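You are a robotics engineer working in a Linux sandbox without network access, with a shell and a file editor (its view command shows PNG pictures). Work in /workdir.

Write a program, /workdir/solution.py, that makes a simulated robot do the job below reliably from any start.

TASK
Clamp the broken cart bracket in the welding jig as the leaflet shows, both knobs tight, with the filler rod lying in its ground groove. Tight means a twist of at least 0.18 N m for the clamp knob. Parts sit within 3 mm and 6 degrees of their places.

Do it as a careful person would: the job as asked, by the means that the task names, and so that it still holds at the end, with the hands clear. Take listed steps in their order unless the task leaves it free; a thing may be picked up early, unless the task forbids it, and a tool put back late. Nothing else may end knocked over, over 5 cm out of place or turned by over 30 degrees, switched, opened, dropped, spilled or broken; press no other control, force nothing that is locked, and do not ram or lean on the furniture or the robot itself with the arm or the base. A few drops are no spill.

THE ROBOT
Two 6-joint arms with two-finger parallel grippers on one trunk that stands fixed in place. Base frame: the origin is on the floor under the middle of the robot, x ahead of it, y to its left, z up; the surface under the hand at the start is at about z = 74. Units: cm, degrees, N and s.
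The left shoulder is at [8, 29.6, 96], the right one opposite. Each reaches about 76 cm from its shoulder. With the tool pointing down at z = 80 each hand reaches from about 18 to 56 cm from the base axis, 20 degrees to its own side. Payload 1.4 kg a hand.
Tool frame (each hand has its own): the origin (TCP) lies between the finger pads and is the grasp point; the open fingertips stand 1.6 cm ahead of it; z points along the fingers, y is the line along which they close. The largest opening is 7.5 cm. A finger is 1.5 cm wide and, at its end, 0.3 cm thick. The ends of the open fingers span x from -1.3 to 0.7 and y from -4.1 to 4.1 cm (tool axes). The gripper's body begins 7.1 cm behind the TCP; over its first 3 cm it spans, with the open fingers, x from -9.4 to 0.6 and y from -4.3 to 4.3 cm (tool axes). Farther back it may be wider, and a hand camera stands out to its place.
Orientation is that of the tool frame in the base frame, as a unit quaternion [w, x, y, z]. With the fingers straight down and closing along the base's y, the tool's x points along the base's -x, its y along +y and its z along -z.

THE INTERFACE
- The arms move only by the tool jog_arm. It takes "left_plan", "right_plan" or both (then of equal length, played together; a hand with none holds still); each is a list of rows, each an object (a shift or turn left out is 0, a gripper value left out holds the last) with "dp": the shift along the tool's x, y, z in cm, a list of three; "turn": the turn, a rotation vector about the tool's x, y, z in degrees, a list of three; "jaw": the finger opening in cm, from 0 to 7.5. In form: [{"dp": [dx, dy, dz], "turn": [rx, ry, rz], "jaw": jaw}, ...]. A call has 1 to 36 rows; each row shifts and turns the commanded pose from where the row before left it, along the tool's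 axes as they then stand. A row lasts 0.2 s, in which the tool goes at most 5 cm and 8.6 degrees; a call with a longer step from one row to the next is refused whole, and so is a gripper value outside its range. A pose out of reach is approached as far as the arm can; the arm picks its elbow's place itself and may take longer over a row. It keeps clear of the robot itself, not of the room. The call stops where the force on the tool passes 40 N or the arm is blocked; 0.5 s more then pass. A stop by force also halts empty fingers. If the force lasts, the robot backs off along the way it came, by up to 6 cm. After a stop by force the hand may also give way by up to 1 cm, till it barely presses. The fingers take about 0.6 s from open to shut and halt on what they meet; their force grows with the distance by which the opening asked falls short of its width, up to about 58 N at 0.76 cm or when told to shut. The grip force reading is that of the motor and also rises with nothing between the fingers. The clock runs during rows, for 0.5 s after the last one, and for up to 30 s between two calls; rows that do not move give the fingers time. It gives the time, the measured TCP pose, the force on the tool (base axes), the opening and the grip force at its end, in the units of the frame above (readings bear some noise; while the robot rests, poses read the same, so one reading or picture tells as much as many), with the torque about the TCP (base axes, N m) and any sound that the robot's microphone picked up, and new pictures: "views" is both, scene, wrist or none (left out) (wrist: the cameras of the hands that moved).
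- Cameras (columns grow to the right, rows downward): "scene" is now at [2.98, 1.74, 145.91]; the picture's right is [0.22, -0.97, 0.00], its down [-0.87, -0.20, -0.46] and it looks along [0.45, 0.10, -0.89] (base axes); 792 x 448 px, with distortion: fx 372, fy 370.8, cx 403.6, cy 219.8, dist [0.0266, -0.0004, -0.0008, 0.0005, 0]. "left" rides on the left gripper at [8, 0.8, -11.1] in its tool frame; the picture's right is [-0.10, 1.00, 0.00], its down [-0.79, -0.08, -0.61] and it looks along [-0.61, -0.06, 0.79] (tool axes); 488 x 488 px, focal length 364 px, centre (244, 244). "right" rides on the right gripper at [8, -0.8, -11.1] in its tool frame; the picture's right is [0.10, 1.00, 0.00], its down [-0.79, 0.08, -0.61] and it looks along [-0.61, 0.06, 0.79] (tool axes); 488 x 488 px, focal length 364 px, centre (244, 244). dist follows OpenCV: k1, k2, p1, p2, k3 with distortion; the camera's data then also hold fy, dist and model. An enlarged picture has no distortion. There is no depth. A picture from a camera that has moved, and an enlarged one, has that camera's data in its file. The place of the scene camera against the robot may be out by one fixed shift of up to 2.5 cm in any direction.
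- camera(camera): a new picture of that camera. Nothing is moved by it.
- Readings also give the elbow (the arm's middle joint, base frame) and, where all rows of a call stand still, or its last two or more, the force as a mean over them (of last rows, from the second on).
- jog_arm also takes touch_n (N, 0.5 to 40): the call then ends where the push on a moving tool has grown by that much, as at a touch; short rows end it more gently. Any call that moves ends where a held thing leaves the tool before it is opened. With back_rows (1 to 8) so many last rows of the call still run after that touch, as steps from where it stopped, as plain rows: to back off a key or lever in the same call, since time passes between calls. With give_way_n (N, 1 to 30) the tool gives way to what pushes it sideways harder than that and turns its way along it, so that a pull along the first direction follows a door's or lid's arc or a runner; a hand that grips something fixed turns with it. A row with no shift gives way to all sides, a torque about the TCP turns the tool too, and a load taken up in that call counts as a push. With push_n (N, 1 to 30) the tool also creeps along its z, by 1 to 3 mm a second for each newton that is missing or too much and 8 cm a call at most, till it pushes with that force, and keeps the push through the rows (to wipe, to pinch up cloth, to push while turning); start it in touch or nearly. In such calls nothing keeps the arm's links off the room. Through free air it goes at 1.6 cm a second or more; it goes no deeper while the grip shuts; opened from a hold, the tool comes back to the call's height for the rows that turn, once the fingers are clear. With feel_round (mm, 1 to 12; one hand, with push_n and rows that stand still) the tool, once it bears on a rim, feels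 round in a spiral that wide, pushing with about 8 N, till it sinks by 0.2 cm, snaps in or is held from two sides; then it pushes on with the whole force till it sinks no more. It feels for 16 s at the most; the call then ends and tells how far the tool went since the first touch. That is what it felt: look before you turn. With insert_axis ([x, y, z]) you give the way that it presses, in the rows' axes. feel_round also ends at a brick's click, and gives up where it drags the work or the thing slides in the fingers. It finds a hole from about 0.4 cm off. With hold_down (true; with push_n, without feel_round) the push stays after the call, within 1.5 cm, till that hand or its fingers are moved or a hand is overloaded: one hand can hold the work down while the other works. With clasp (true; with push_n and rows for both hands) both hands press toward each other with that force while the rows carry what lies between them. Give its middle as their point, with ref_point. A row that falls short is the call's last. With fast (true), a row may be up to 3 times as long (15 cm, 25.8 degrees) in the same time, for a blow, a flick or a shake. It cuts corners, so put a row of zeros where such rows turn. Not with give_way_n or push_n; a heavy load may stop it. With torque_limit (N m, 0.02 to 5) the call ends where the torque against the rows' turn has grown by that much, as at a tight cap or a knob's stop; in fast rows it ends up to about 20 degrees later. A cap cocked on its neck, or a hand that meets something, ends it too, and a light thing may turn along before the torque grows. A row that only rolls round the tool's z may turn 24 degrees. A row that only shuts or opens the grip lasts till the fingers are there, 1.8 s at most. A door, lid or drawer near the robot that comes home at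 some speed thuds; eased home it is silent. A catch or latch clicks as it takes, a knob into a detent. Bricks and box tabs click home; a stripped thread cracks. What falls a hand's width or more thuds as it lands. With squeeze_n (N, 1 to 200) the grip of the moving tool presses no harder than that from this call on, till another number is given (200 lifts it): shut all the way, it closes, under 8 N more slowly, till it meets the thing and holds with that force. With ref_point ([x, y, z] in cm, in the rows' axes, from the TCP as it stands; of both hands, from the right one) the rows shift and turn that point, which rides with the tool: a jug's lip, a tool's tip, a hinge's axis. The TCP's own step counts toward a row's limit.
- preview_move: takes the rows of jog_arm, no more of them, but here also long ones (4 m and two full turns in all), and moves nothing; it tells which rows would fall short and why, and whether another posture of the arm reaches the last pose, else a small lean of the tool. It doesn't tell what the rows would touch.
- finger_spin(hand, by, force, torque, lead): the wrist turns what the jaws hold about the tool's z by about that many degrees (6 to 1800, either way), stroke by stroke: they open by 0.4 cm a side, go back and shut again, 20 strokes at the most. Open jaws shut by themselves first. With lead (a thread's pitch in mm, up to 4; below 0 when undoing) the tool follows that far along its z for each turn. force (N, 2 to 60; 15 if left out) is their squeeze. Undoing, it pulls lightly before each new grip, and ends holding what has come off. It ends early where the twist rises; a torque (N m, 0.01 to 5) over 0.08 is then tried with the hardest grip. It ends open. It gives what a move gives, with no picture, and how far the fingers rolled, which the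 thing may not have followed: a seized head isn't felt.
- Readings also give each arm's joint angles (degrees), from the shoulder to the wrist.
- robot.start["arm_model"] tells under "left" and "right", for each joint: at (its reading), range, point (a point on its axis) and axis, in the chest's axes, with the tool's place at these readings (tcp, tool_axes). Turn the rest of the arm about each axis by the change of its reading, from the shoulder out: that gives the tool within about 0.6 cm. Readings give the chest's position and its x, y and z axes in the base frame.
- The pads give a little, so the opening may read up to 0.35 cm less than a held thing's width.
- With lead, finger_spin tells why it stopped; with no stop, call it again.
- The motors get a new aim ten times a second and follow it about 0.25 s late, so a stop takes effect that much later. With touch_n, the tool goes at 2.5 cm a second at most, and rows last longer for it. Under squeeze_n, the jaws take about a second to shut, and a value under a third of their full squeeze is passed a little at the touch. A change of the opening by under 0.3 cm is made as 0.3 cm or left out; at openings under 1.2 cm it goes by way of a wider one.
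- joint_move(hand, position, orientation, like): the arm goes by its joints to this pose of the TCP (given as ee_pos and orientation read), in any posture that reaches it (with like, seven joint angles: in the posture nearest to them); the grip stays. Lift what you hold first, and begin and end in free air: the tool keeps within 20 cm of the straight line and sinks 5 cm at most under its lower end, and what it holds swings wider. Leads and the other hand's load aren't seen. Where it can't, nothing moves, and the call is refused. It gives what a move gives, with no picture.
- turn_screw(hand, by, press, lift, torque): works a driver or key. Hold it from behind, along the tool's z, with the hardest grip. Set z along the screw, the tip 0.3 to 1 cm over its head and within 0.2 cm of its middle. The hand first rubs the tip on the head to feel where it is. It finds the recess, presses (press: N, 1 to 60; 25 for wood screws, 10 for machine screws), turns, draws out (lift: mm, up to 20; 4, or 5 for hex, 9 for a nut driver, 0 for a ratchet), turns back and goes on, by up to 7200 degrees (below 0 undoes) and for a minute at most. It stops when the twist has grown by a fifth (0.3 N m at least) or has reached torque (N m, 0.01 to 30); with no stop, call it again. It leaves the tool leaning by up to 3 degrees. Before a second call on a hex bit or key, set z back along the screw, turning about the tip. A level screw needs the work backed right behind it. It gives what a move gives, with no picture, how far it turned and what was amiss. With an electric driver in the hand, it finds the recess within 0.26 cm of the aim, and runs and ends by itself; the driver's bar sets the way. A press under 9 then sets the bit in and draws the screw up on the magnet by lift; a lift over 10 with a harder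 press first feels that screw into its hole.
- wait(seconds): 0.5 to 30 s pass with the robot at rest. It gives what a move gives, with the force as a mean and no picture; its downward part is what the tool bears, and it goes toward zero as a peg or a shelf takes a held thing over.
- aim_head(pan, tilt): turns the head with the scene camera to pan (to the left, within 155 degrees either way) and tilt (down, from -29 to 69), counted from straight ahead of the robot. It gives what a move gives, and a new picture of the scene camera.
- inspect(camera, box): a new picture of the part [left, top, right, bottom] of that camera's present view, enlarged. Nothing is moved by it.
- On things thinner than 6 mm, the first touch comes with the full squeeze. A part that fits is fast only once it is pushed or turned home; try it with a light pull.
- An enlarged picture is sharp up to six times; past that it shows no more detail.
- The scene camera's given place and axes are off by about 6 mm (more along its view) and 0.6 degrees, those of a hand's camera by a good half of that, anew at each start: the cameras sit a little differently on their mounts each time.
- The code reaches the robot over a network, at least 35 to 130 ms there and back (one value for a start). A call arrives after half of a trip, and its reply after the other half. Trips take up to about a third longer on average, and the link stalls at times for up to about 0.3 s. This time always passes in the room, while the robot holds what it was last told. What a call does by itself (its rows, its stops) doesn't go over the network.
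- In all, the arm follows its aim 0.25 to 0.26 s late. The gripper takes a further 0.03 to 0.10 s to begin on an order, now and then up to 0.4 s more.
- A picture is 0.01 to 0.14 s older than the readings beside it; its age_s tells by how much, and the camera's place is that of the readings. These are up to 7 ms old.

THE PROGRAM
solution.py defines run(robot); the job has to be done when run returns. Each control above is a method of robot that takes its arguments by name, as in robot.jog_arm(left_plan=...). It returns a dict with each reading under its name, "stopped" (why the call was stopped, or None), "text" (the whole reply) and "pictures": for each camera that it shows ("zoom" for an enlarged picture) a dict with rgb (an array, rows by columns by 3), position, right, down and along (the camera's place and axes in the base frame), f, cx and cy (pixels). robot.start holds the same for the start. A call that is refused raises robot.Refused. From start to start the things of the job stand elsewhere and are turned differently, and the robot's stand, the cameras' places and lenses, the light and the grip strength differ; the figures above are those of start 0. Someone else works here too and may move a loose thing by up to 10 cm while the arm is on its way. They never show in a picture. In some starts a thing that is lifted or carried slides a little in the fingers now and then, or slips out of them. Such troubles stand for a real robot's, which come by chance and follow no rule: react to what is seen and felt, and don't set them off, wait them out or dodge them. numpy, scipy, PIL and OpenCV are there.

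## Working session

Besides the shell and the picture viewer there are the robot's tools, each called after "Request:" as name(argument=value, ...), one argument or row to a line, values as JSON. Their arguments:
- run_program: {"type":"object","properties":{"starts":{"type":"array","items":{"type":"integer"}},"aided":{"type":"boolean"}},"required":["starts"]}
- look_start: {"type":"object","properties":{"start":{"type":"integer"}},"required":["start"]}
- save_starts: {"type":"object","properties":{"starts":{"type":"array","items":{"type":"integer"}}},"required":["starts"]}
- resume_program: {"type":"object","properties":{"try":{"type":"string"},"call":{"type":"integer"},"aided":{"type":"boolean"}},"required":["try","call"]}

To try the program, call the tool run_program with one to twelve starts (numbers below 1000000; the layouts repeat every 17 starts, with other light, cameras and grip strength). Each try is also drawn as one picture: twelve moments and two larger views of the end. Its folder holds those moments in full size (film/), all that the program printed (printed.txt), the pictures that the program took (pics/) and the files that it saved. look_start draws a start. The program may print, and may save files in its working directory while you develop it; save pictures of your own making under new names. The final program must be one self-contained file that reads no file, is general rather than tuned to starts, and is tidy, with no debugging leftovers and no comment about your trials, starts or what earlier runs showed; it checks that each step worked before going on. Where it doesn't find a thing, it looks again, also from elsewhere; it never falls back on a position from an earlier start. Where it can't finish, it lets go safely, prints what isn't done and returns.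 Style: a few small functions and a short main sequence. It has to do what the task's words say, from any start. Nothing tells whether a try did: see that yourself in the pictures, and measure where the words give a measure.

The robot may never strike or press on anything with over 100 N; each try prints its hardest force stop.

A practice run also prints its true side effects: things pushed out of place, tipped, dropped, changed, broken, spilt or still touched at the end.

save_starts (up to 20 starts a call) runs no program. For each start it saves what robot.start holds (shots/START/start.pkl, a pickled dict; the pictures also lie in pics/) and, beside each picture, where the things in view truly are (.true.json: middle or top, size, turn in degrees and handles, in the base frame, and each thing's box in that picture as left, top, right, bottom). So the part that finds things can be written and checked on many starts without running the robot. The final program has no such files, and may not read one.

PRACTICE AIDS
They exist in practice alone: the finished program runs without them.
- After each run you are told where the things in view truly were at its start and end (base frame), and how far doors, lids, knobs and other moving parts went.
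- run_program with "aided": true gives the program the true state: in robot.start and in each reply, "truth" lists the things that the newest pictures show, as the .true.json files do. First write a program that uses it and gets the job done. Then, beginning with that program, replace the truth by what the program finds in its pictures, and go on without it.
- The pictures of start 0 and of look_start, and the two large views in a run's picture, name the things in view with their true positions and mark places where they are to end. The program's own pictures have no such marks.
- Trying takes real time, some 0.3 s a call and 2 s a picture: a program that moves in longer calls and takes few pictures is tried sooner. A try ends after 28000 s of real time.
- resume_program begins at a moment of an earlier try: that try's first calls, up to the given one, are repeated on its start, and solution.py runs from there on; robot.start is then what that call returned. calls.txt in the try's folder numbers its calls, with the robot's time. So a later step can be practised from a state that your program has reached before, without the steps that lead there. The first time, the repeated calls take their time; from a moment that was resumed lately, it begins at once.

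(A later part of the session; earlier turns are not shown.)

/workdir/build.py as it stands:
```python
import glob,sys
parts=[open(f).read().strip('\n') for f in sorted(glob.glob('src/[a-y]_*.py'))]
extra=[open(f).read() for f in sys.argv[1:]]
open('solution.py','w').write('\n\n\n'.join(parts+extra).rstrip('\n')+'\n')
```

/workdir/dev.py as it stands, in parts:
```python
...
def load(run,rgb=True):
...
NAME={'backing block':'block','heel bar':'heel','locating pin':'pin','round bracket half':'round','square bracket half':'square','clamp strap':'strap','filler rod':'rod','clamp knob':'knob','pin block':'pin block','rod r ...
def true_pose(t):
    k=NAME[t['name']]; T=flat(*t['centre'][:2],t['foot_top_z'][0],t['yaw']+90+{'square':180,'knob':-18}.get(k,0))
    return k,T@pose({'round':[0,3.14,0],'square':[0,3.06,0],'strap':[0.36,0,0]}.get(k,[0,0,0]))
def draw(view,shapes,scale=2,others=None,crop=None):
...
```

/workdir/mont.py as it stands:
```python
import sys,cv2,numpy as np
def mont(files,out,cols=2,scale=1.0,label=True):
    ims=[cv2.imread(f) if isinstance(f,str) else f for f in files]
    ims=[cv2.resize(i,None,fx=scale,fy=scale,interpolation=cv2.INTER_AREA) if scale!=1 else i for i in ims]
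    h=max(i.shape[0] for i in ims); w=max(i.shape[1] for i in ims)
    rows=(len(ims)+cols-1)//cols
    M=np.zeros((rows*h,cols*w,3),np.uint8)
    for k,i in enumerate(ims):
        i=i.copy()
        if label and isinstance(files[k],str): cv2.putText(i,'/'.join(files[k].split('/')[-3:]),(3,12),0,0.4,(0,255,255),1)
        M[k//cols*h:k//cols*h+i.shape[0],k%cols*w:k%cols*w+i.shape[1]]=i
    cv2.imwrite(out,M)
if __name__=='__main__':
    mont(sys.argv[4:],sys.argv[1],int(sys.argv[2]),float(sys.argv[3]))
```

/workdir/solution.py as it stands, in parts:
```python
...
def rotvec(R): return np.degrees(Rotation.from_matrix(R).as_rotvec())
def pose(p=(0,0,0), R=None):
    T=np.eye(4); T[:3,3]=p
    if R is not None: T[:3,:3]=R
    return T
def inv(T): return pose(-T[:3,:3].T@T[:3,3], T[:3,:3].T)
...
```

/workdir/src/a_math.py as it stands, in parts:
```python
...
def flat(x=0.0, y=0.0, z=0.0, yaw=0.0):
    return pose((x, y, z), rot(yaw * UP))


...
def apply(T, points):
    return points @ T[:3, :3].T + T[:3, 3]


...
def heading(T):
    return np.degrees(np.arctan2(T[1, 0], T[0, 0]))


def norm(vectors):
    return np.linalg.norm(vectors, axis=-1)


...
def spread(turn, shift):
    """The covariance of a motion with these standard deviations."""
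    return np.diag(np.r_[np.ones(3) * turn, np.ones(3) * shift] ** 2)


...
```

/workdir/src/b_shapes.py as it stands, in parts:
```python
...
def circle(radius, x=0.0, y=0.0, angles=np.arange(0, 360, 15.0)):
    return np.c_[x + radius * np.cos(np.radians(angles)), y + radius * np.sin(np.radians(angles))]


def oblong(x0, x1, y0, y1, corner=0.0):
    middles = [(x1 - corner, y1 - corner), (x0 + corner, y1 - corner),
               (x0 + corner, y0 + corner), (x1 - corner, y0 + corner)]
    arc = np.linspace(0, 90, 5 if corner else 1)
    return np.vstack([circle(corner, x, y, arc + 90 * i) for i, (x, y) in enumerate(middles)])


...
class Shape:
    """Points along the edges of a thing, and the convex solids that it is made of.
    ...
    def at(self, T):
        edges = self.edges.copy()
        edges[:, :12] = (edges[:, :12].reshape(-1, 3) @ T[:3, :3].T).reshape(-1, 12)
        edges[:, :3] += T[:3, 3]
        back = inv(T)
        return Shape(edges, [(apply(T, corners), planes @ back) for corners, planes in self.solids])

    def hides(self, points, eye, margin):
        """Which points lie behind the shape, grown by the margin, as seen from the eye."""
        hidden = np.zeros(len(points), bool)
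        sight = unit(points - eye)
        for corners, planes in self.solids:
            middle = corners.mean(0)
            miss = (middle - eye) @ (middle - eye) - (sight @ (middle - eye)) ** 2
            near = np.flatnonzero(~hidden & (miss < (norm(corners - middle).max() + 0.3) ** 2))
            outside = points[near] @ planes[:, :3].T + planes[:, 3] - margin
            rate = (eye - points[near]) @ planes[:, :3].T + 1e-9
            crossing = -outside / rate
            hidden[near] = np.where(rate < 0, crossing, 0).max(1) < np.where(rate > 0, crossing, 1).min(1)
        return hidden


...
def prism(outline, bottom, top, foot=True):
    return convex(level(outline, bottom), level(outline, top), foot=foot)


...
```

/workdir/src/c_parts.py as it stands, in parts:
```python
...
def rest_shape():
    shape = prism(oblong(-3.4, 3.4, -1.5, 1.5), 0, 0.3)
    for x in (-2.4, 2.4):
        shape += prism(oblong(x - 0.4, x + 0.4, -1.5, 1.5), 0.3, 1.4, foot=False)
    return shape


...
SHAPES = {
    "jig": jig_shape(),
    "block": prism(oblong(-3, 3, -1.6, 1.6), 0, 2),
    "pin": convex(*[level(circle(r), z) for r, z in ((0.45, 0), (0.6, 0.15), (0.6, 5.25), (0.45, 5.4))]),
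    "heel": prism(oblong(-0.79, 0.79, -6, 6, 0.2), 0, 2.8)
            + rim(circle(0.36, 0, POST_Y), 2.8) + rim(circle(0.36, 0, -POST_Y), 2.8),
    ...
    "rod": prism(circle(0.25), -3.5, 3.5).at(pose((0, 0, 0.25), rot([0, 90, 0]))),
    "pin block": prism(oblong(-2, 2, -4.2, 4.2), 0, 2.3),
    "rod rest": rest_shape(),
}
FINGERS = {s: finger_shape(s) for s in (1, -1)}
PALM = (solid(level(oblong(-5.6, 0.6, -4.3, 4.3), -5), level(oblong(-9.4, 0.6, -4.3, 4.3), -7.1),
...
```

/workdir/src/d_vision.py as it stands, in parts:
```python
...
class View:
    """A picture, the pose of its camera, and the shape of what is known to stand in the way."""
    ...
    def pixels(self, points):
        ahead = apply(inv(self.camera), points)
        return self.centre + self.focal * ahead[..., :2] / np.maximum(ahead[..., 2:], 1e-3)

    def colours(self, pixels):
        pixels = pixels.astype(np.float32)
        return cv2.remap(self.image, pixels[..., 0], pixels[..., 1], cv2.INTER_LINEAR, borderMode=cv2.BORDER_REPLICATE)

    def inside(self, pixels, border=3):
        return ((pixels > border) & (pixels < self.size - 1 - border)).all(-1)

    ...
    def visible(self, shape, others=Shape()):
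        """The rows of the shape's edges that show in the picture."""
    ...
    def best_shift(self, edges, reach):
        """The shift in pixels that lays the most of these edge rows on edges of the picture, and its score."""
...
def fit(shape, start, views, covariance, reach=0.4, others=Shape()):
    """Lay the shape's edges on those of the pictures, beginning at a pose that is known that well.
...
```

View /workdir/v/b.png

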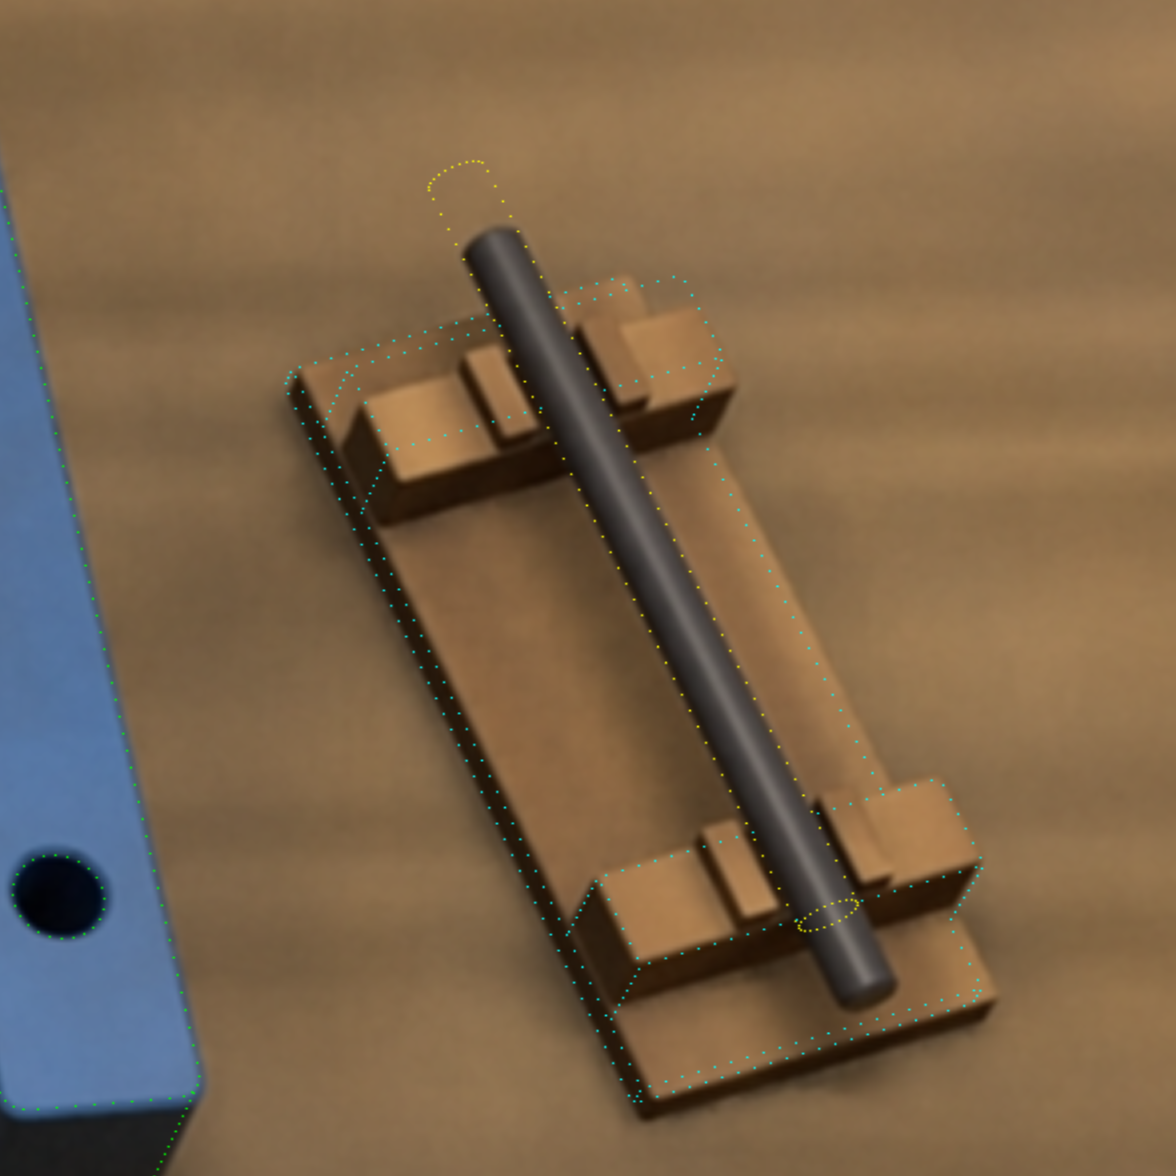

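```bash
cd /workdir
python3 - <<'E'
s=open('src/c_parts.py').read()
s=s.replace('''    for x in (-2.4, 2.4):
        shape += prism(oblong(x - 0.4, x + 0.4, -1.5, 1.5), 0.3, 1.4, foot=False)
''','''    for x in (-2.22, 2.22):
        shape += prism(oblong(x - 0.4, x + 0.4, -1.5, 1.5), 0.3, 1.4, foot=False)
        for y in (-0.5, 0.5):
            shape += prism(oblong(x - 0.4, x + 0.4, y - 0.15, y + 0.15), 1.4, 1.7, foot=False)
''')
open('src/c_parts.py','w').write(s)
E
cat > t2.py <<'E'
from dev import *
runs=[f'007_start{k}' for k in (1,2,3,5,6,8,9,10,14,15)]+['004_start0','004_start13']
PX=4
xs,ys=np.arange(15,90,1/PX),np.arange(-62,58,1/PX)
grid=np.stack([*np.meshgrid(xs,ys,indexing='ij'),np.full((len(xs),len(ys)),75.)],-1)
ims=[];stats={}
for run in runs:
    L=load(run); i=[i for i,e in enumerate(L) if e[0]=='aim_head'][0]; truth=L[i][2]['truth']
    pics=[e[2]['pictures']['zoom'] for e in L[i+1:i+5]]
    M=np.zeros(grid.shape,np.float32)
    for p in pics:
        v=View(p); v.image=cv2.GaussianBlur(p['rgb'].astype(np.float32),(0,0),1.2); uv=v.pixels(grid); m=v.inside(uv,1); M[m]=v.colours(uv)[m]
    lg=np.log(M+4); feat=np.dstack([lg[...,1],lg[...,0]-lg[...,1],lg[...,2]-lg[...,1]])
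    core=feat[(xs>30)&(xs<58)][:,abs(ys)<40].reshape(-1,3); tab=np.median(core,0)
    d=feat-tab
    bg=cv2.resize(ndimage.median_filter(d[::4,::4,0],15),d.shape[1::-1]); d[...,0]-=bg
    print(run,tab, 'sd',1.48*np.median(abs(d[(xs>30)&(xs<58)][:,abs(ys)<40].reshape(-1,3)),0))
    for t in truth:
        k=NAME.get(t['name'],t['name']); c=np.array(t['centre']); c[2]=t['foot_top_z'][1]
        if k=='strap': c=apply(true_pose(t)[1],np.array([-2,0,1]))
        e=pics[0]['position']; c=e+(c-e)*(75-e[2])/(c[2]-e[2])
        a,b=int((c[0]-15)*PX),int((c[1]+62)*PX)
        if 1<b<len(ys)-2: stats.setdefault(k,[]).append(np.median(d[a-1:a+2,b-1:b+2].reshape(-1,3),0))
    im=np.clip(128+d[...,[2,0,1]]*[200,80,200],0,255).astype(np.uint8)[::-1,::-1]; ims.append(im)
for k,s in stats.items():
    s=np.array(s); print(k,len(s)); print(s.T[:,:24])
mont(ims,'v/a.png',3,1)
E
python3 t2.py
```

```text
007_start1 [ 4.72  0.17 -0.31] sd [0.08 0.01 0.04]
007_start2 [ 4.37  0.19 -0.31] sd [0.08 0.02 0.04]
007_start3 [ 4.48  0.24 -0.33] sd [0.08 0.02 0.04]
007_start5 [ 4.67  0.27 -0.33] sd [0.08 0.02 0.04]
007_start6 [ 4.69  0.24 -0.37] sd [0.08 0.02 0.04]
007_start8 [ 4.63  0.17 -0.34] sd [0.08 0.01 0.03]
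007_start9 [ 4.49  0.28 -0.41] sd [0.08 0.02 0.04]
007_start10 [ 4.64  0.22 -0.33] sd [0.08 0.01 0.04]
007_start14 [ 4.6   0.19 -0.33] sd [0.09 0.01 0.04]
007_start15 [ 4.46  0.22 -0.37] sd [0.08 0.01 0.04]
004_start0 [ 4.51  0.23 -0.36] sd [0.08 0.02 0.04]
004_start13 [ 4.71  0.26 -0.4 ] sd [0.1  0.01 0.03]
block 12
[[-0.23 -1.01  0.33  0.06 -0.1  -0.22 -0.12  0.25 -0.16 -1.07  0.29  0.21]
 [ 0.35  0.36  0.29  0.33  0.36  0.37  0.35  0.29  0.36  0.5   0.29  0.26]
 [-0.32 -0.42 -0.22 -0.26 -0.29 -0.33 -0.3  -0.25 -0.31 -0.68 -0.23 -0.25]]
heel 12
[[-0.05 -0.81 -0.07 -1.12  0.01 -0.05 -0.04 -0.05 -0.07 -1.2   0.04 -0.06]
 [-0.54 -0.01 -0.61 -0.41  0.01 -0.57 -0.65 -0.64  0.01 -0.43 -0.57 -0.57]
 [ 0.66  0.04  0.69  0.57 -0.01  0.67  0.72  0.7  -0.04  0.56  0.68  0.68]]
pin 24
[[ 0.28  0.25 -0.28 -0.25 -0.05 -0.09 -0.16 -0.21  0.05  0.02  0.04  0.03  0.05 -0.01 -0.01  0.04  0.26  0.23 -0.37 -0.36  0.03  0.24  0.07 -0.06]
 [-0.12 -0.13  0.08  0.07  0.07  0.05  0.04  0.01  0.01 -0.    0.01  0.01  0.06  0.07  0.01  0.01 -0.14 -0.1   0.09  0.07 -0.01 -0.11  0.01  0.03]
 [ 0.19  0.21 -0.11 -0.07 -0.09 -0.07 -0.05  0.01 -0.02  0.01 -0.05 -0.03 -0.08 -0.07 -0.02 -0.02  0.23  0.17 -0.12 -0.07  0.02  0.2   0.01 -0.05]]
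round 12
[[-0.52 -0.25 -0.79 -1.6  -0.77 -0.87 -0.61 -0.57 -0.6  -1.12 -0.82 -0.82]
 [-0.16 -0.17 -0.15  0.04 -0.14 -0.18 -0.16 -0.17 -0.17 -0.05 -0.16 -0.15]
 [ 0.31  0.31  0.32  0.07  0.32  0.32  0.32  0.3   0.32  0.11  0.32  0.33]]
square 12
[[-0.74 -1.96 -0.62 -0.53 -0.75 -0.7  -0.41 -0.79 -0.7  -0.52 -0.83 -0.55]
 [-0.16  0.02 -0.17 -0.16 -0.16 -0.17 -0.16 -0.16 -0.16 -0.17 -0.17 -0.16]
 [ 0.33  0.07  0.32  0.31  0.33  0.33  0.32  0.34  0.32  0.32  0.32  0.32]]
strap 24
[[-0.32 -0.33 -0.38 -1.08 -0.26 -0.85 -1.2  -0.3  -0.23 -0.17 -1.01 -0.45 -0.31 -0.21 -0.49 -0.33 -0.24 -0.26 -0.14 -0.54 -0.31 -0.02 -1.2  -0.22]
 [ 0.7   0.73  0.71  0.84  0.62  0.56  0.8   0.69  0.48  0.25  0.71  0.7   0.7   0.58  0.21  0.04  0.67  0.65 -0.01  0.58  0.72  0.46  0.74  0.59]
 [-0.24 -0.37 -0.25 -0.37 -0.12 -0.15 -0.54 -0.23 -0.08 -0.   -0.5  -0.44 -0.33 -0.06 -0.1   0.03 -0.21 -0.16  0.02 -0.09 -0.31  0.06 -0.48 -0.1 ]]
rod 12
[[-0.03 -0.11 -0.13 -0.15 -0.16  0.03 -0.09 -0.05 -0.08 -0.14 -0.4  -0.26]
 [ 0.06  0.05  0.06  0.04  0.06  0.04 -0.06  0.05  0.06  0.06 -0.06 -0.09]
 [-0.04 -0.06 -0.06 -0.02 -0.04 -0.03  0.16 -0.04 -0.03 -0.05  0.2   0.23]]
knob 24
[[-0.21 -0.38 -1.71 -1.87 -0.76 -0.41 -1.35 -0.39 -0.23 -0.53 -0.71 -0.52 -0.05 -0.49 -0.23 -0.48 -0.48 -0.33 -1.04 -2.09 -0.4  -0.62 -0.63 -0.8 ]
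 [-0.18 -0.17  0.07  0.04 -0.17 -0.17 -0.05 -0.17 -0.13 -0.08 -0.17 -0.18 -0.18 -0.17 -0.17 -0.17 -0.09 -0.17 -0.13 -0.02 -0.17 -0.16 -0.01 -0.08]
 [ 0.3   0.3  -0.1   0.05  0.29  0.3   0.14  0.3   0.24  0.17  0.3   0.3   0.3   0.3   0.3   0.3   0.18  0.3   0.25  0.07  0.3   0.3   0.03  0.18]]
drink holder 7
[[-2.02  1.73 -0.71 -1.36  2.27  1.4  -0.85]
 [-0.21 -0.16 -0.16 -0.18 -0.17 -0.18 -0.15]
 [ 0.3   0.29  0.29  0.3   0.29  0.29  0.25]]
console lid 12
[[-0.06 -0.02  1.08 -0.23 -0.54 -0.06 -0.41 -0.01  0.59  1.02 -0.03 -0.15]
 [-0.58 -0.58 -0.54 -0.51 -0.06 -0.58 -0.02 -0.61 -0.43 -0.56 -0.57 -0.54]
 [ 0.83  0.84  0.82  0.79  0.15  0.84  0.04  0.84  0.73  0.85  0.83  0.83]]
stem cap 4
[[ 1.68  0.    0.    0.  ]
 [ 0.95 -0.27 -0.17 -0.26]
 [ 0.15  0.33  0.34  0.4 ]]
ball cup 10
[[-0.47 -0.71  0.35  0.32  0.28  0.12  0.36  0.03 -0.59  0.19]
 [-1.14 -0.68 -0.84 -0.81 -0.79 -0.86 -0.86 -0.87 -0.78 -0.82]
 [-0.53 -0.56 -0.32 -0.29 -0.3  -0.31 -0.31 -0.31 -0.56 -0.28]]
rod rest 12
[[-0.03 -0.11 -0.13 -0.15 -0.12 -0.02 -0.43 -0.05 -0.08 -0.14 -0.4  -0.51]
 [ 0.06  0.05  0.06  0.04  0.04  0.04 -0.06  0.05  0.06  0.06 -0.08 -0.05]
 [-0.04 -0.06 -0.06 -0.02 -0.03 -0.03  0.15 -0.04 -0.03 -0.05  0.2   0.19]]
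pin block 2
[[ 0.02 -0.18]
 [ 0.06  0.07]
 [-0.06 -0.05]]
```

View /workdir/v/a.png

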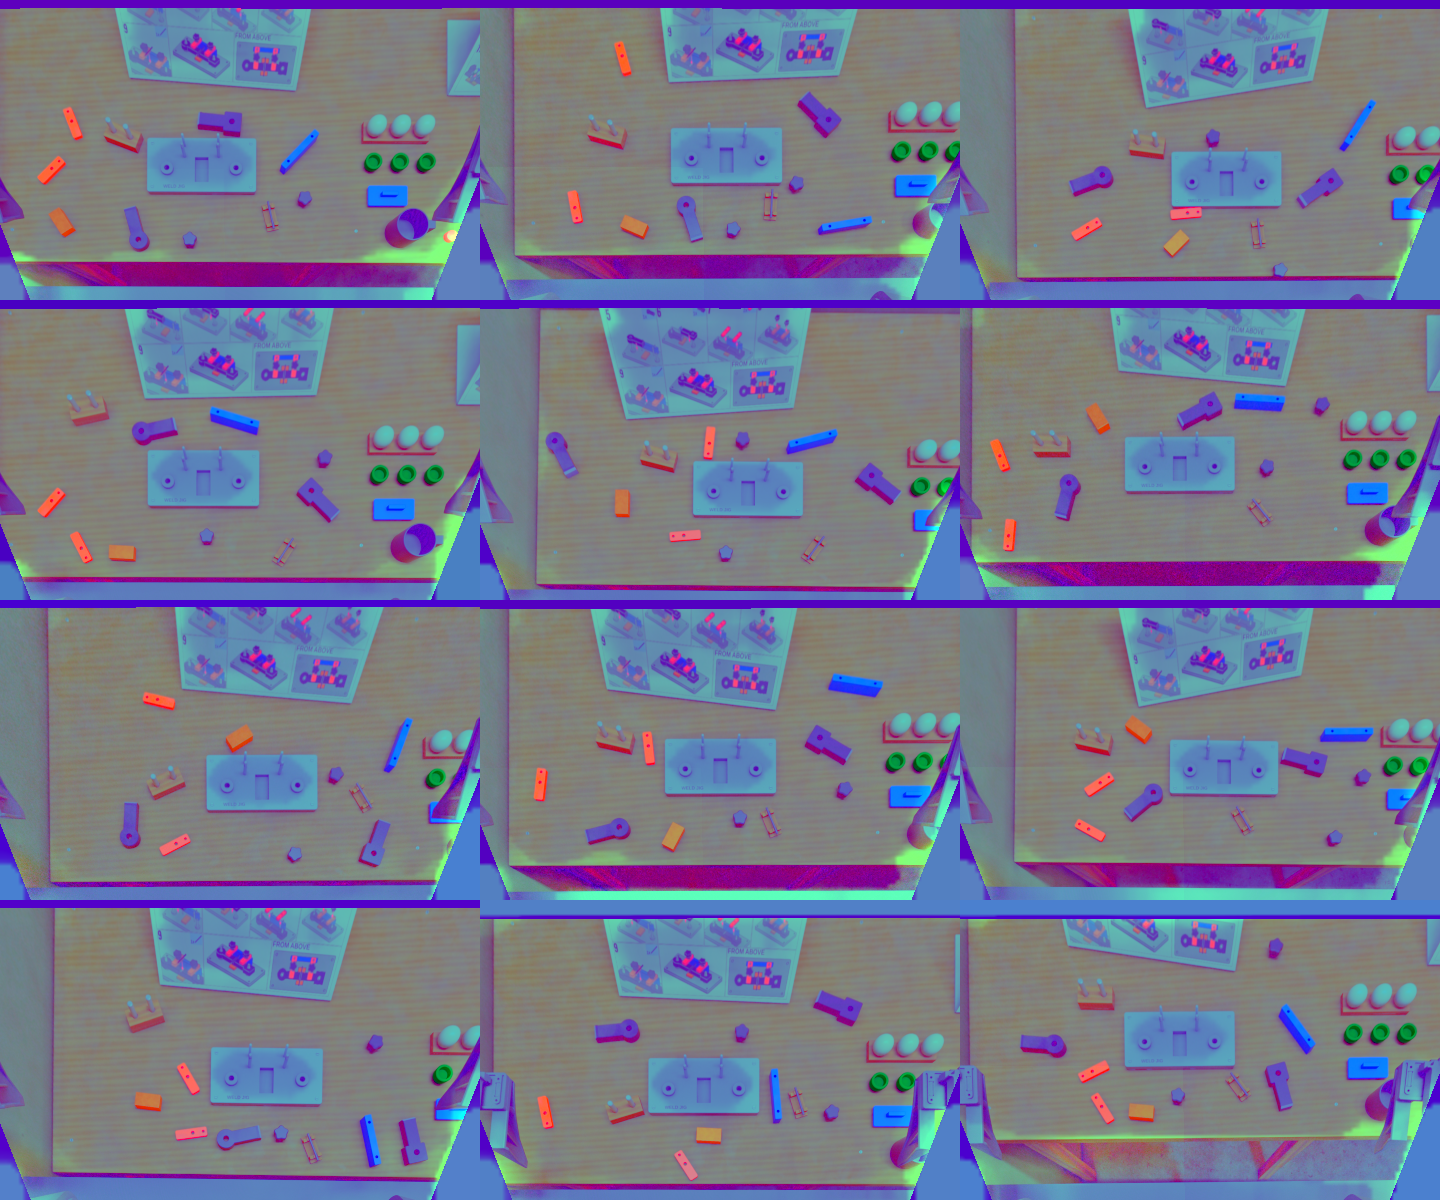

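```bash
cd /workdir
python3 - <<'E'
s=open('src/d_vision.py').read()
s=s.replace('''    def colours(self, pixels):''','''    def ground(self, pixel, z):
        """The point at height z that a pixel shows."""
        ray = self.camera[:3, :3] @ np.r_[(pixel - self.centre) / self.focal, 1]
        return self.camera[:3, 3] + ray * (z - self.camera[2, 3]) / ray[2]

    def colours(self, pixels):''')
open('src/d_vision.py','w').write(s)
s=open('src/b_shapes.py').read()
s=s.replace('''    def hides(self''','''    def corners(self):
        return np.vstack([corners for corners, _ in self.solids])

    def middle(self):
        return (self.corners().min(0) + self.corners().max(0)) / 2

    def hides(self''')
open('src/b_shapes.py','w').write(s)
s=open('src/c_parts.py').read()
s=s.replace('''    "pin block": prism(oblong(-2, 2, -4.2, 4.2), 0, 2.3),''','''    "pin block": prism(oblong(-2, 2, -4.2, 4.2), 0, 2.3),''')
s=s.replace('''FINGERS = {''','''PERIOD = {"block": 180, "pin": 15, "heel": 180, "knob": 72, "rod": 180, "pin block": 180, "rod rest": 180}
COLOUR = {"block": "copper", "heel": "blue", "strap": "red"}
FINGERS = {''')
open('src/c_parts.py','w').write(s)
E
cat > src/e_survey.py <<'E'
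# ---------------------------------------------------------------- the table as the head sees it

CELL = 0.25
CORNER = np.array([10.0, -66.0])
CELLS = np.stack(np.mgrid[CORNER[0]:92:CELL, CORNER[1]:66:CELL], -1)
TINTS = {"wood": (0, 0), "red": (0.62, -0.2), "copper": (0.32, -0.28), "blue": (-0.57, 0.68),
         "grey": (-0.16, 0.31), "green": (-0.85, -0.3)}
ON_TABLE = spread([0.01, 0.01, 4], [0.5, 0.5, 0.02])


def cells_under(points):
    mask = np.zeros(CELLS.shape[:2], np.uint8)
    hull = cv2.convexHull(((points[:, 1::-1] - CORNER[::-1]) * 16 / CELL).round().astype(np.int32))
    return cv2.fillConvexPoly(mask, hull, 1, shift=4) > 0


def grown(mask, distance):
    return cv2.distanceTransform((~mask).astype(np.uint8), cv2.DIST_L2, 3) * CELL <= distance


class Overview:
    """Pictures of the whole table, and the colour of each of its cells."""

    def __init__(self, views):
        self.views, self.eye = views, views[0].camera[:3, 3]
        points = np.dstack([CELLS, np.full(CELLS.shape[:2], TABLE)])
        rgb = np.zeros(points.shape, np.float32)
        for view in views:
            pixels = view.pixels(points)
            rgb = np.where(view.inside(pixels, 1)[..., None], view.colours(pixels), rgb)
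        logs = np.log(cv2.GaussianBlur(rgb, (0, 0), 0.6) + 4)
        tint = logs[..., ::2] - logs[..., 1:2]
        middle = (abs(CELLS - (44, 0)) < (14, 40)).all(-1)
        tint -= np.median(tint[middle], 0)
        nearest = norm(tint[..., None, :] - np.array(list(TINTS.values()))).argmin(-1)
        self.masks = {name: nearest == k for k, name in enumerate(TINTS)}
        self.bare = norm(cv2.GaussianBlur(tint, (0, 0), 1)) < 0.13

    def covered_by(self, shape):
        """The cells that the shape hides from the head."""
        def cast(points):
            return self.eye + (points - self.eye) * (TABLE - self.eye[2]) / (points[:, 2:] - self.eye[2])

        return np.any([cells_under(cast(corners)) for corners, _ in shape.solids], axis=0)

    def view_of(self, point):
        return min(self.views, key=lambda view: abs(view.pixels(point) / view.size - 0.5).max())

    def spots(self, mask, size):
        """The middles of the patches of a mask that are about this wide."""
        density = cv2.GaussianBlur(mask.astype(np.float32), (0, 0), size / CELL / 2)
        peaks = (density == ndimage.maximum_filter(density, int(2 * size / CELL))) & (density > 0.12)
        return CELLS[peaks & grown(self.bare, 2 * size)]
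E
cat >> src/d_vision.py <<'E'


def search(shape, period, view, place, reach, others=Shape()):
    """The likeliest poses, at any heading, of a shape that lies within reach of a place on the table."""
    middle, scale = shape.middle(), view.scale(np.r_[place, TABLE])
    step = np.degrees(5 / (scale * norm(shape.corners() - middle)[..., None].max()))
    pixel = view.pixels(np.r_[place, TABLE])
    found = []
    for yaw in np.linspace(0, period, int(period / step) + 1, endpoint=False):
        def showing_at(pixel):
            return flat(*view.ground(pixel, TABLE + middle[2]), yaw) @ pose(-middle)

        edges = view.visible(shape.at(showing_at(pixel)))
        if len(edges) > 10:
            shift, score = view.best_shift(edges, int(reach * scale))
            found.append((score, showing_at(pixel + shift)))
    return sorted(found, key=lambda item: -item[0])
E
cat > t2.py <<'E'
from dev import *
import sys
runs=[f'007_start{k}' for k in (1,2,3,5,6,8,9,10,14,15)]+['004_start0','004_start13']
ims=[]
for run in runs[:int(sys.argv[1])]:
    L=load(run); i=[i for i,e in enumerate(L) if e[0]=='aim_head'][0]; truth=L[i][2]['truth']
    t0=time.time()
    O=Overview([View(e[2]['pictures']['zoom']) for e in L[i+1:i+5]])
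    v=View(L[i][2]['pictures']['scene'])
    res=[]
    for p in O.spots(O.masks['grey'],8):
        if 25<p[0]<70 and abs(p[1])<30:
            for s,T in search(SHAPES['jig'],360,v,p,6)[:2]:
                T,sc,_=fit(SHAPES['jig'],T,O.views,spread([.5,.5,4],[1,1,1.5]),0.8); res.append((round(sc,2),round(s,2),T))
    res.sort(key=lambda r:-r[0]); print(run,'jig',[(float(a),float(b)) for a,b,_ in res],res[0][2][:3,3],rotvec(res[0][2][:3,:3]),round(time.time()-t0,1))
    T=res[0][2]; J=flat(*T[:2,3],TABLE,heading(T)); C=J@inv(T)
    for w in O.views: w.camera=C@w.camera
    O=Overview(O.views)
    free=~grown(O.covered_by(SHAPES['jig'].at(J)),0.3)
    sh=dict(SHAPES); sh['pin block']=sh['pin block']+sh['pin'].at(flat(0,2.2,.5))+sh['pin'].at(flat(0,-2.2,.5)); sh['rod rest']=sh['rod rest']+sh['rod'].at(flat(z=1.4))
    for kind in ['block','heel','strap','round','square','knob','pin block','rod rest']:
        t0=time.time(); col=O.masks[COLOUR.get(kind,'grey')]; res=[]
        sp=O.spots(col&free,2)
        for p in sp:
            w=O.view_of(np.r_[p,TABLE])
            for s,T in search(sh[kind],PERIOD.get(kind,360),w,p,3)[:1]:
                T,sc,_=fit(sh[kind],T,O.views,ON_TABLE,0.4); c=col[O.covered_by(sh[kind].at(T))].mean(); res.append((sc,s,c,T))
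        res.sort(key=lambda r:-r[0])
        tp=[true_pose(t)[1] for t in truth if NAME.get(t['name'])=={'pin block':'pin'}.get(kind,kind)]
        print('  ',kind,len(sp),' | '.join(f'{a:.2f} {b:.2f} c{c:.2f} d{min([norm(T[:2,3]-q[:2,3]) for q in tp]+[99]):.1f}' for a,b,c,T in res[:4]),round(time.time()-t0,1))
    im=np.zeros((*O.bare.shape,3),np.uint8); im[O.bare]=(60,120,160)
    for k,c in dict(red=(0,0,255),copper=(0,160,255),blue=(255,0,0),grey=(200,200,200),green=(0,255,0)).items(): im[O.masks[k]]=c
    ims.append(im[::-1,::-1].copy())
mont(ims,'v/a.png',3,1)
E
python3 t2.py 3
```

```text
007_start1 jig [(0.95, 0.59), (0.95, 0.51)] [48.79  7.47 73.14] [ 0.15  0.1  -0.18] 0.7
   block 6 0.78 0.44 c0.91 d0.9 | 0.48 0.39 c0.09 d81.8 | 0.48 0.39 c0.09 d81.8 | 0.46 0.32 c0.21 d25.7 0.7
   heel 5 0.91 0.61 c0.60 d0.2 | 0.91 0.64 c0.60 d0.2 | 0.57 0.41 c0.00 d34.9 | 0.46 0.36 c0.00 d30.0 0.7
   strap 9 0.87 0.53 c0.88 d1.0 | 0.85 0.57 c0.83 d0.9 | 0.77 0.47 c0.00 d53.5 | 0.73 0.47 c0.00 d53.6 1.1
   round 177 0.74 0.57 c0.78 d0.8 | 0.53 0.54 c0.74 d37.1 | 0.41 0.30 c0.00 d28.5 | 0.39 0.32 c0.80 d44.0 25.7
   square 177 0.87 0.57 c0.68 d0.5 | 0.54 0.48 c0.93 d31.0 | 0.48 0.42 c0.67 d37.7 | 0.48 0.40 c0.79 d17.3 27.4
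   knob 177 0.80 0.60 c0.71 d0.5 | 0.78 0.57 c0.68 d0.3 | 0.52 0.35 c0.96 d44.5 | 0.49 0.35 c0.12 d10.7 2.9
   pin block 177 0.70 0.33 c0.06 d1.5 | 0.70 0.47 c0.06 d1.5 | 0.46 0.45 c0.98 d51.1 | 0.43 0.35 c0.85 d40.0 16.4
   rod rest 177 0.80 0.53 c0.12 d0.3 | 0.79 0.52 c0.12 d0.3 | 0.49 0.37 c0.94 d36.5 | 0.39 0.33 c0.06 d33.9 12.4
007_start2 jig [(0.93, 0.57), (0.93, 0.48)] [50.28 -3.69 74.52] [-0.04 -0.09  0.2 ] 0.8
   block 6 0.80 0.59 c0.93 d1.5 | 0.61 0.37 c0.25 d24.2 | 0.43 0.37 c0.13 d72.9 | 0.40 0.38 c0.00 d73.3 0.8
   heel 6 0.92 0.66 c0.59 d1.9 | 0.65 0.47 c0.57 d2.9 | 0.51 0.40 c0.00 d50.2 | 0.45 0.37 c0.00 d52.1 1.0
   strap 8 0.90 0.70 c0.85 d1.4 | 0.85 0.55 c0.84 d1.8 | 0.77 0.49 c0.00 d49.5 | 0.74 0.49 c0.00 d48.5 1.1
   round 220 0.86 0.58 c0.83 d1.6 | 0.85 0.59 c0.83 d1.6 | 0.55 0.43 c0.70 d41.9 | 0.49 0.31 c0.90 d59.0 27.6
   square 220 0.81 0.57 c0.65 d2.1 | 0.57 0.46 c0.73 d38.8 | 0.56 0.51 c0.73 d38.8 | 0.48 0.39 c0.85 d34.0 30.8
   knob 220 0.79 0.61 c0.74 d1.6 | 0.74 0.47 c0.67 d1.9 | 0.46 0.32 c0.99 d31.6 | 0.44 0.39 c0.95 d40.3 1.1
   pin block 220 0.71 0.34 c0.05 d2.6 | 0.71 0.45 c0.05 d2.6 | 0.44 0.31 c0.87 d56.3 | 0.42 0.31 c0.87 d25.9 22.5
   rod rest 220 0.77 0.51 c0.12 d1.8 | 0.50 0.37 c0.90 d41.4 | 0.49 0.36 c0.93 d41.6 | 0.46 0.34 c0.86 d18.7 14.0
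007_start3 jig [(0.9, 0.57), (0.51, 0.47), (0.14, 0.17), (0.12, 0.17)] [45.   -8.71 73.69] [ 0.02 -0.47  0.3 ] 1.1
   block 3 0.89 0.69 c0.91 d1.2 | 0.61 0.45 c0.23 d25.4 | 0.45 0.36 c0.08 d62.3 0.5
   heel 4 0.74 0.53 c0.74 d2.0 | 0.50 0.41 c0.00 d38.6 | 0.42 0.36 c0.00 d29.6 | 0.19 0.28 c0.39 d25.1 0.6
   strap 6 0.95 0.76 c0.85 d1.4 | 0.91 0.73 c0.83 d1.2 | 0.64 0.46 c0.00 d36.8 | 0.64 0.49 c0.00 d36.6 0.9
   round 255 0.84 0.55 c0.67 d1.3 | 0.61 0.38 c0.85 d56.9 | 0.46 0.36 c0.86 d29.4 | 0.42 0.28 c0.86 d58.7 34.9
   square 255 0.82 0.54 c0.80 d1.8 | 0.57 0.41 c0.60 d55.7 | 0.43 0.39 c0.94 d49.4 | 0.42 0.29 c0.92 d36.9 39.3
   knob 255 0.71 0.51 c0.78 d1.7 | 0.65 0.43 c0.63 d1.7 | 0.47 0.35 c0.94 d17.4 | 0.42 0.28 c0.90 d30.0 1.1
   pin block 255 0.71 0.47 c0.05 d2.4 | 0.71 0.47 c0.05 d2.4 | 0.41 0.28 c0.86 d41.8 | 0.40 0.32 c0.96 d16.5 25.0
   rod rest 255 0.77 0.47 c0.11 d1.6 | 0.50 0.33 c0.89 d45.2 | 0.46 0.36 c0.09 d43.9 | 0.37 0.32 c0.86 d42.9 16.3/workdir/t2.py:27: RuntimeWarning: Mean of empty slice.
  T,sc,_=fit(sh[kind],T,O.views,ON_TABLE,0.4); c=col[O.covered_by(sh[kind].at(T))].mean(); res.append((sc,s,c,T))
numpy/_core/_methods.py:144: RuntimeWarning: invalid value encountered in scalar divide
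  ret = ret.dtype.type(ret / rcount)
```

View /workdir/v/a.png

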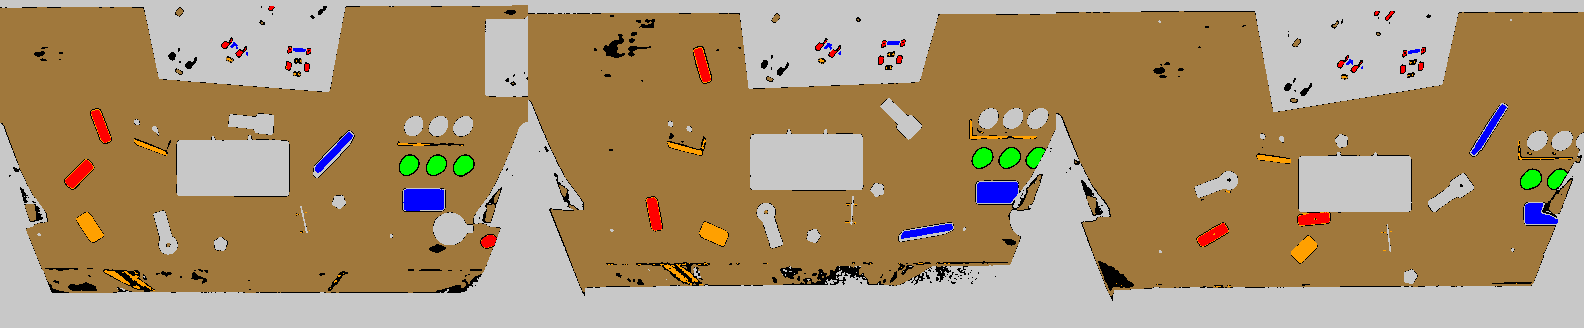

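```bash
cd /workdir
python3 - <<'E'
s=open('src/e_survey.py').read()
s=s.replace('''        self.bare = norm(cv2.GaussianBlur(tint, (0, 0), 1)) < 0.13
''','''        plain = ((norm(cv2.GaussianBlur(tint, (0, 0), 1)) < 0.13)
                 & (ndimage.gaussian_gradient_magnitude(logs[..., 1], 2) < 0.035))
        patches, _ = ndimage.label(~grown(~plain, 0.3))
        self.bare = grown(patches == np.bincount(patches[middle & (patches > 0)]).argmax(), 0.8)
''')
s=s.replace('''        return CELLS[peaks & grown(self.bare, 2 * size)]''','''        return CELLS[peaks & (cv2.GaussianBlur(self.bare.astype(np.float32), (0, 0), 2 * size / CELL) > 0.2)]''')
open('src/e_survey.py','w').write(s)
E
cat > t3.py <<'E'
from dev import *
runs=[f'007_start{k}' for k in (1,2,3,5,6,8,9,10,14,15)]+['004_start0','004_start13']
ims=[]
for run in runs:
    L=load(run); i=[i for i,e in enumerate(L) if e[0]=='aim_head'][0]; truth=L[i][2]['truth']
    O=Overview([View(e[2]['pictures']['zoom']) for e in L[i+1:i+5]])
    im=np.zeros((*O.bare.shape,3),np.uint8); im[O.bare]=(60,120,160)
    for k,c in dict(red=(0,0,255),copper=(0,160,255),blue=(255,0,0),grey=(200,200,200),green=(0,255,0)).items(): im[O.masks[k]]=c
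    for p in O.spots(O.masks['grey'],2): cv2.circle(im,tuple(((p-CORNER)/CELL).astype(int)[::-1].tolist()),3,(255,0,255),-1)
    ims.append(im[::-1,::-1].copy())
mont(ims,'v/a.png',3,1)
E
python3 t3.py
```

```text
(no output)
```

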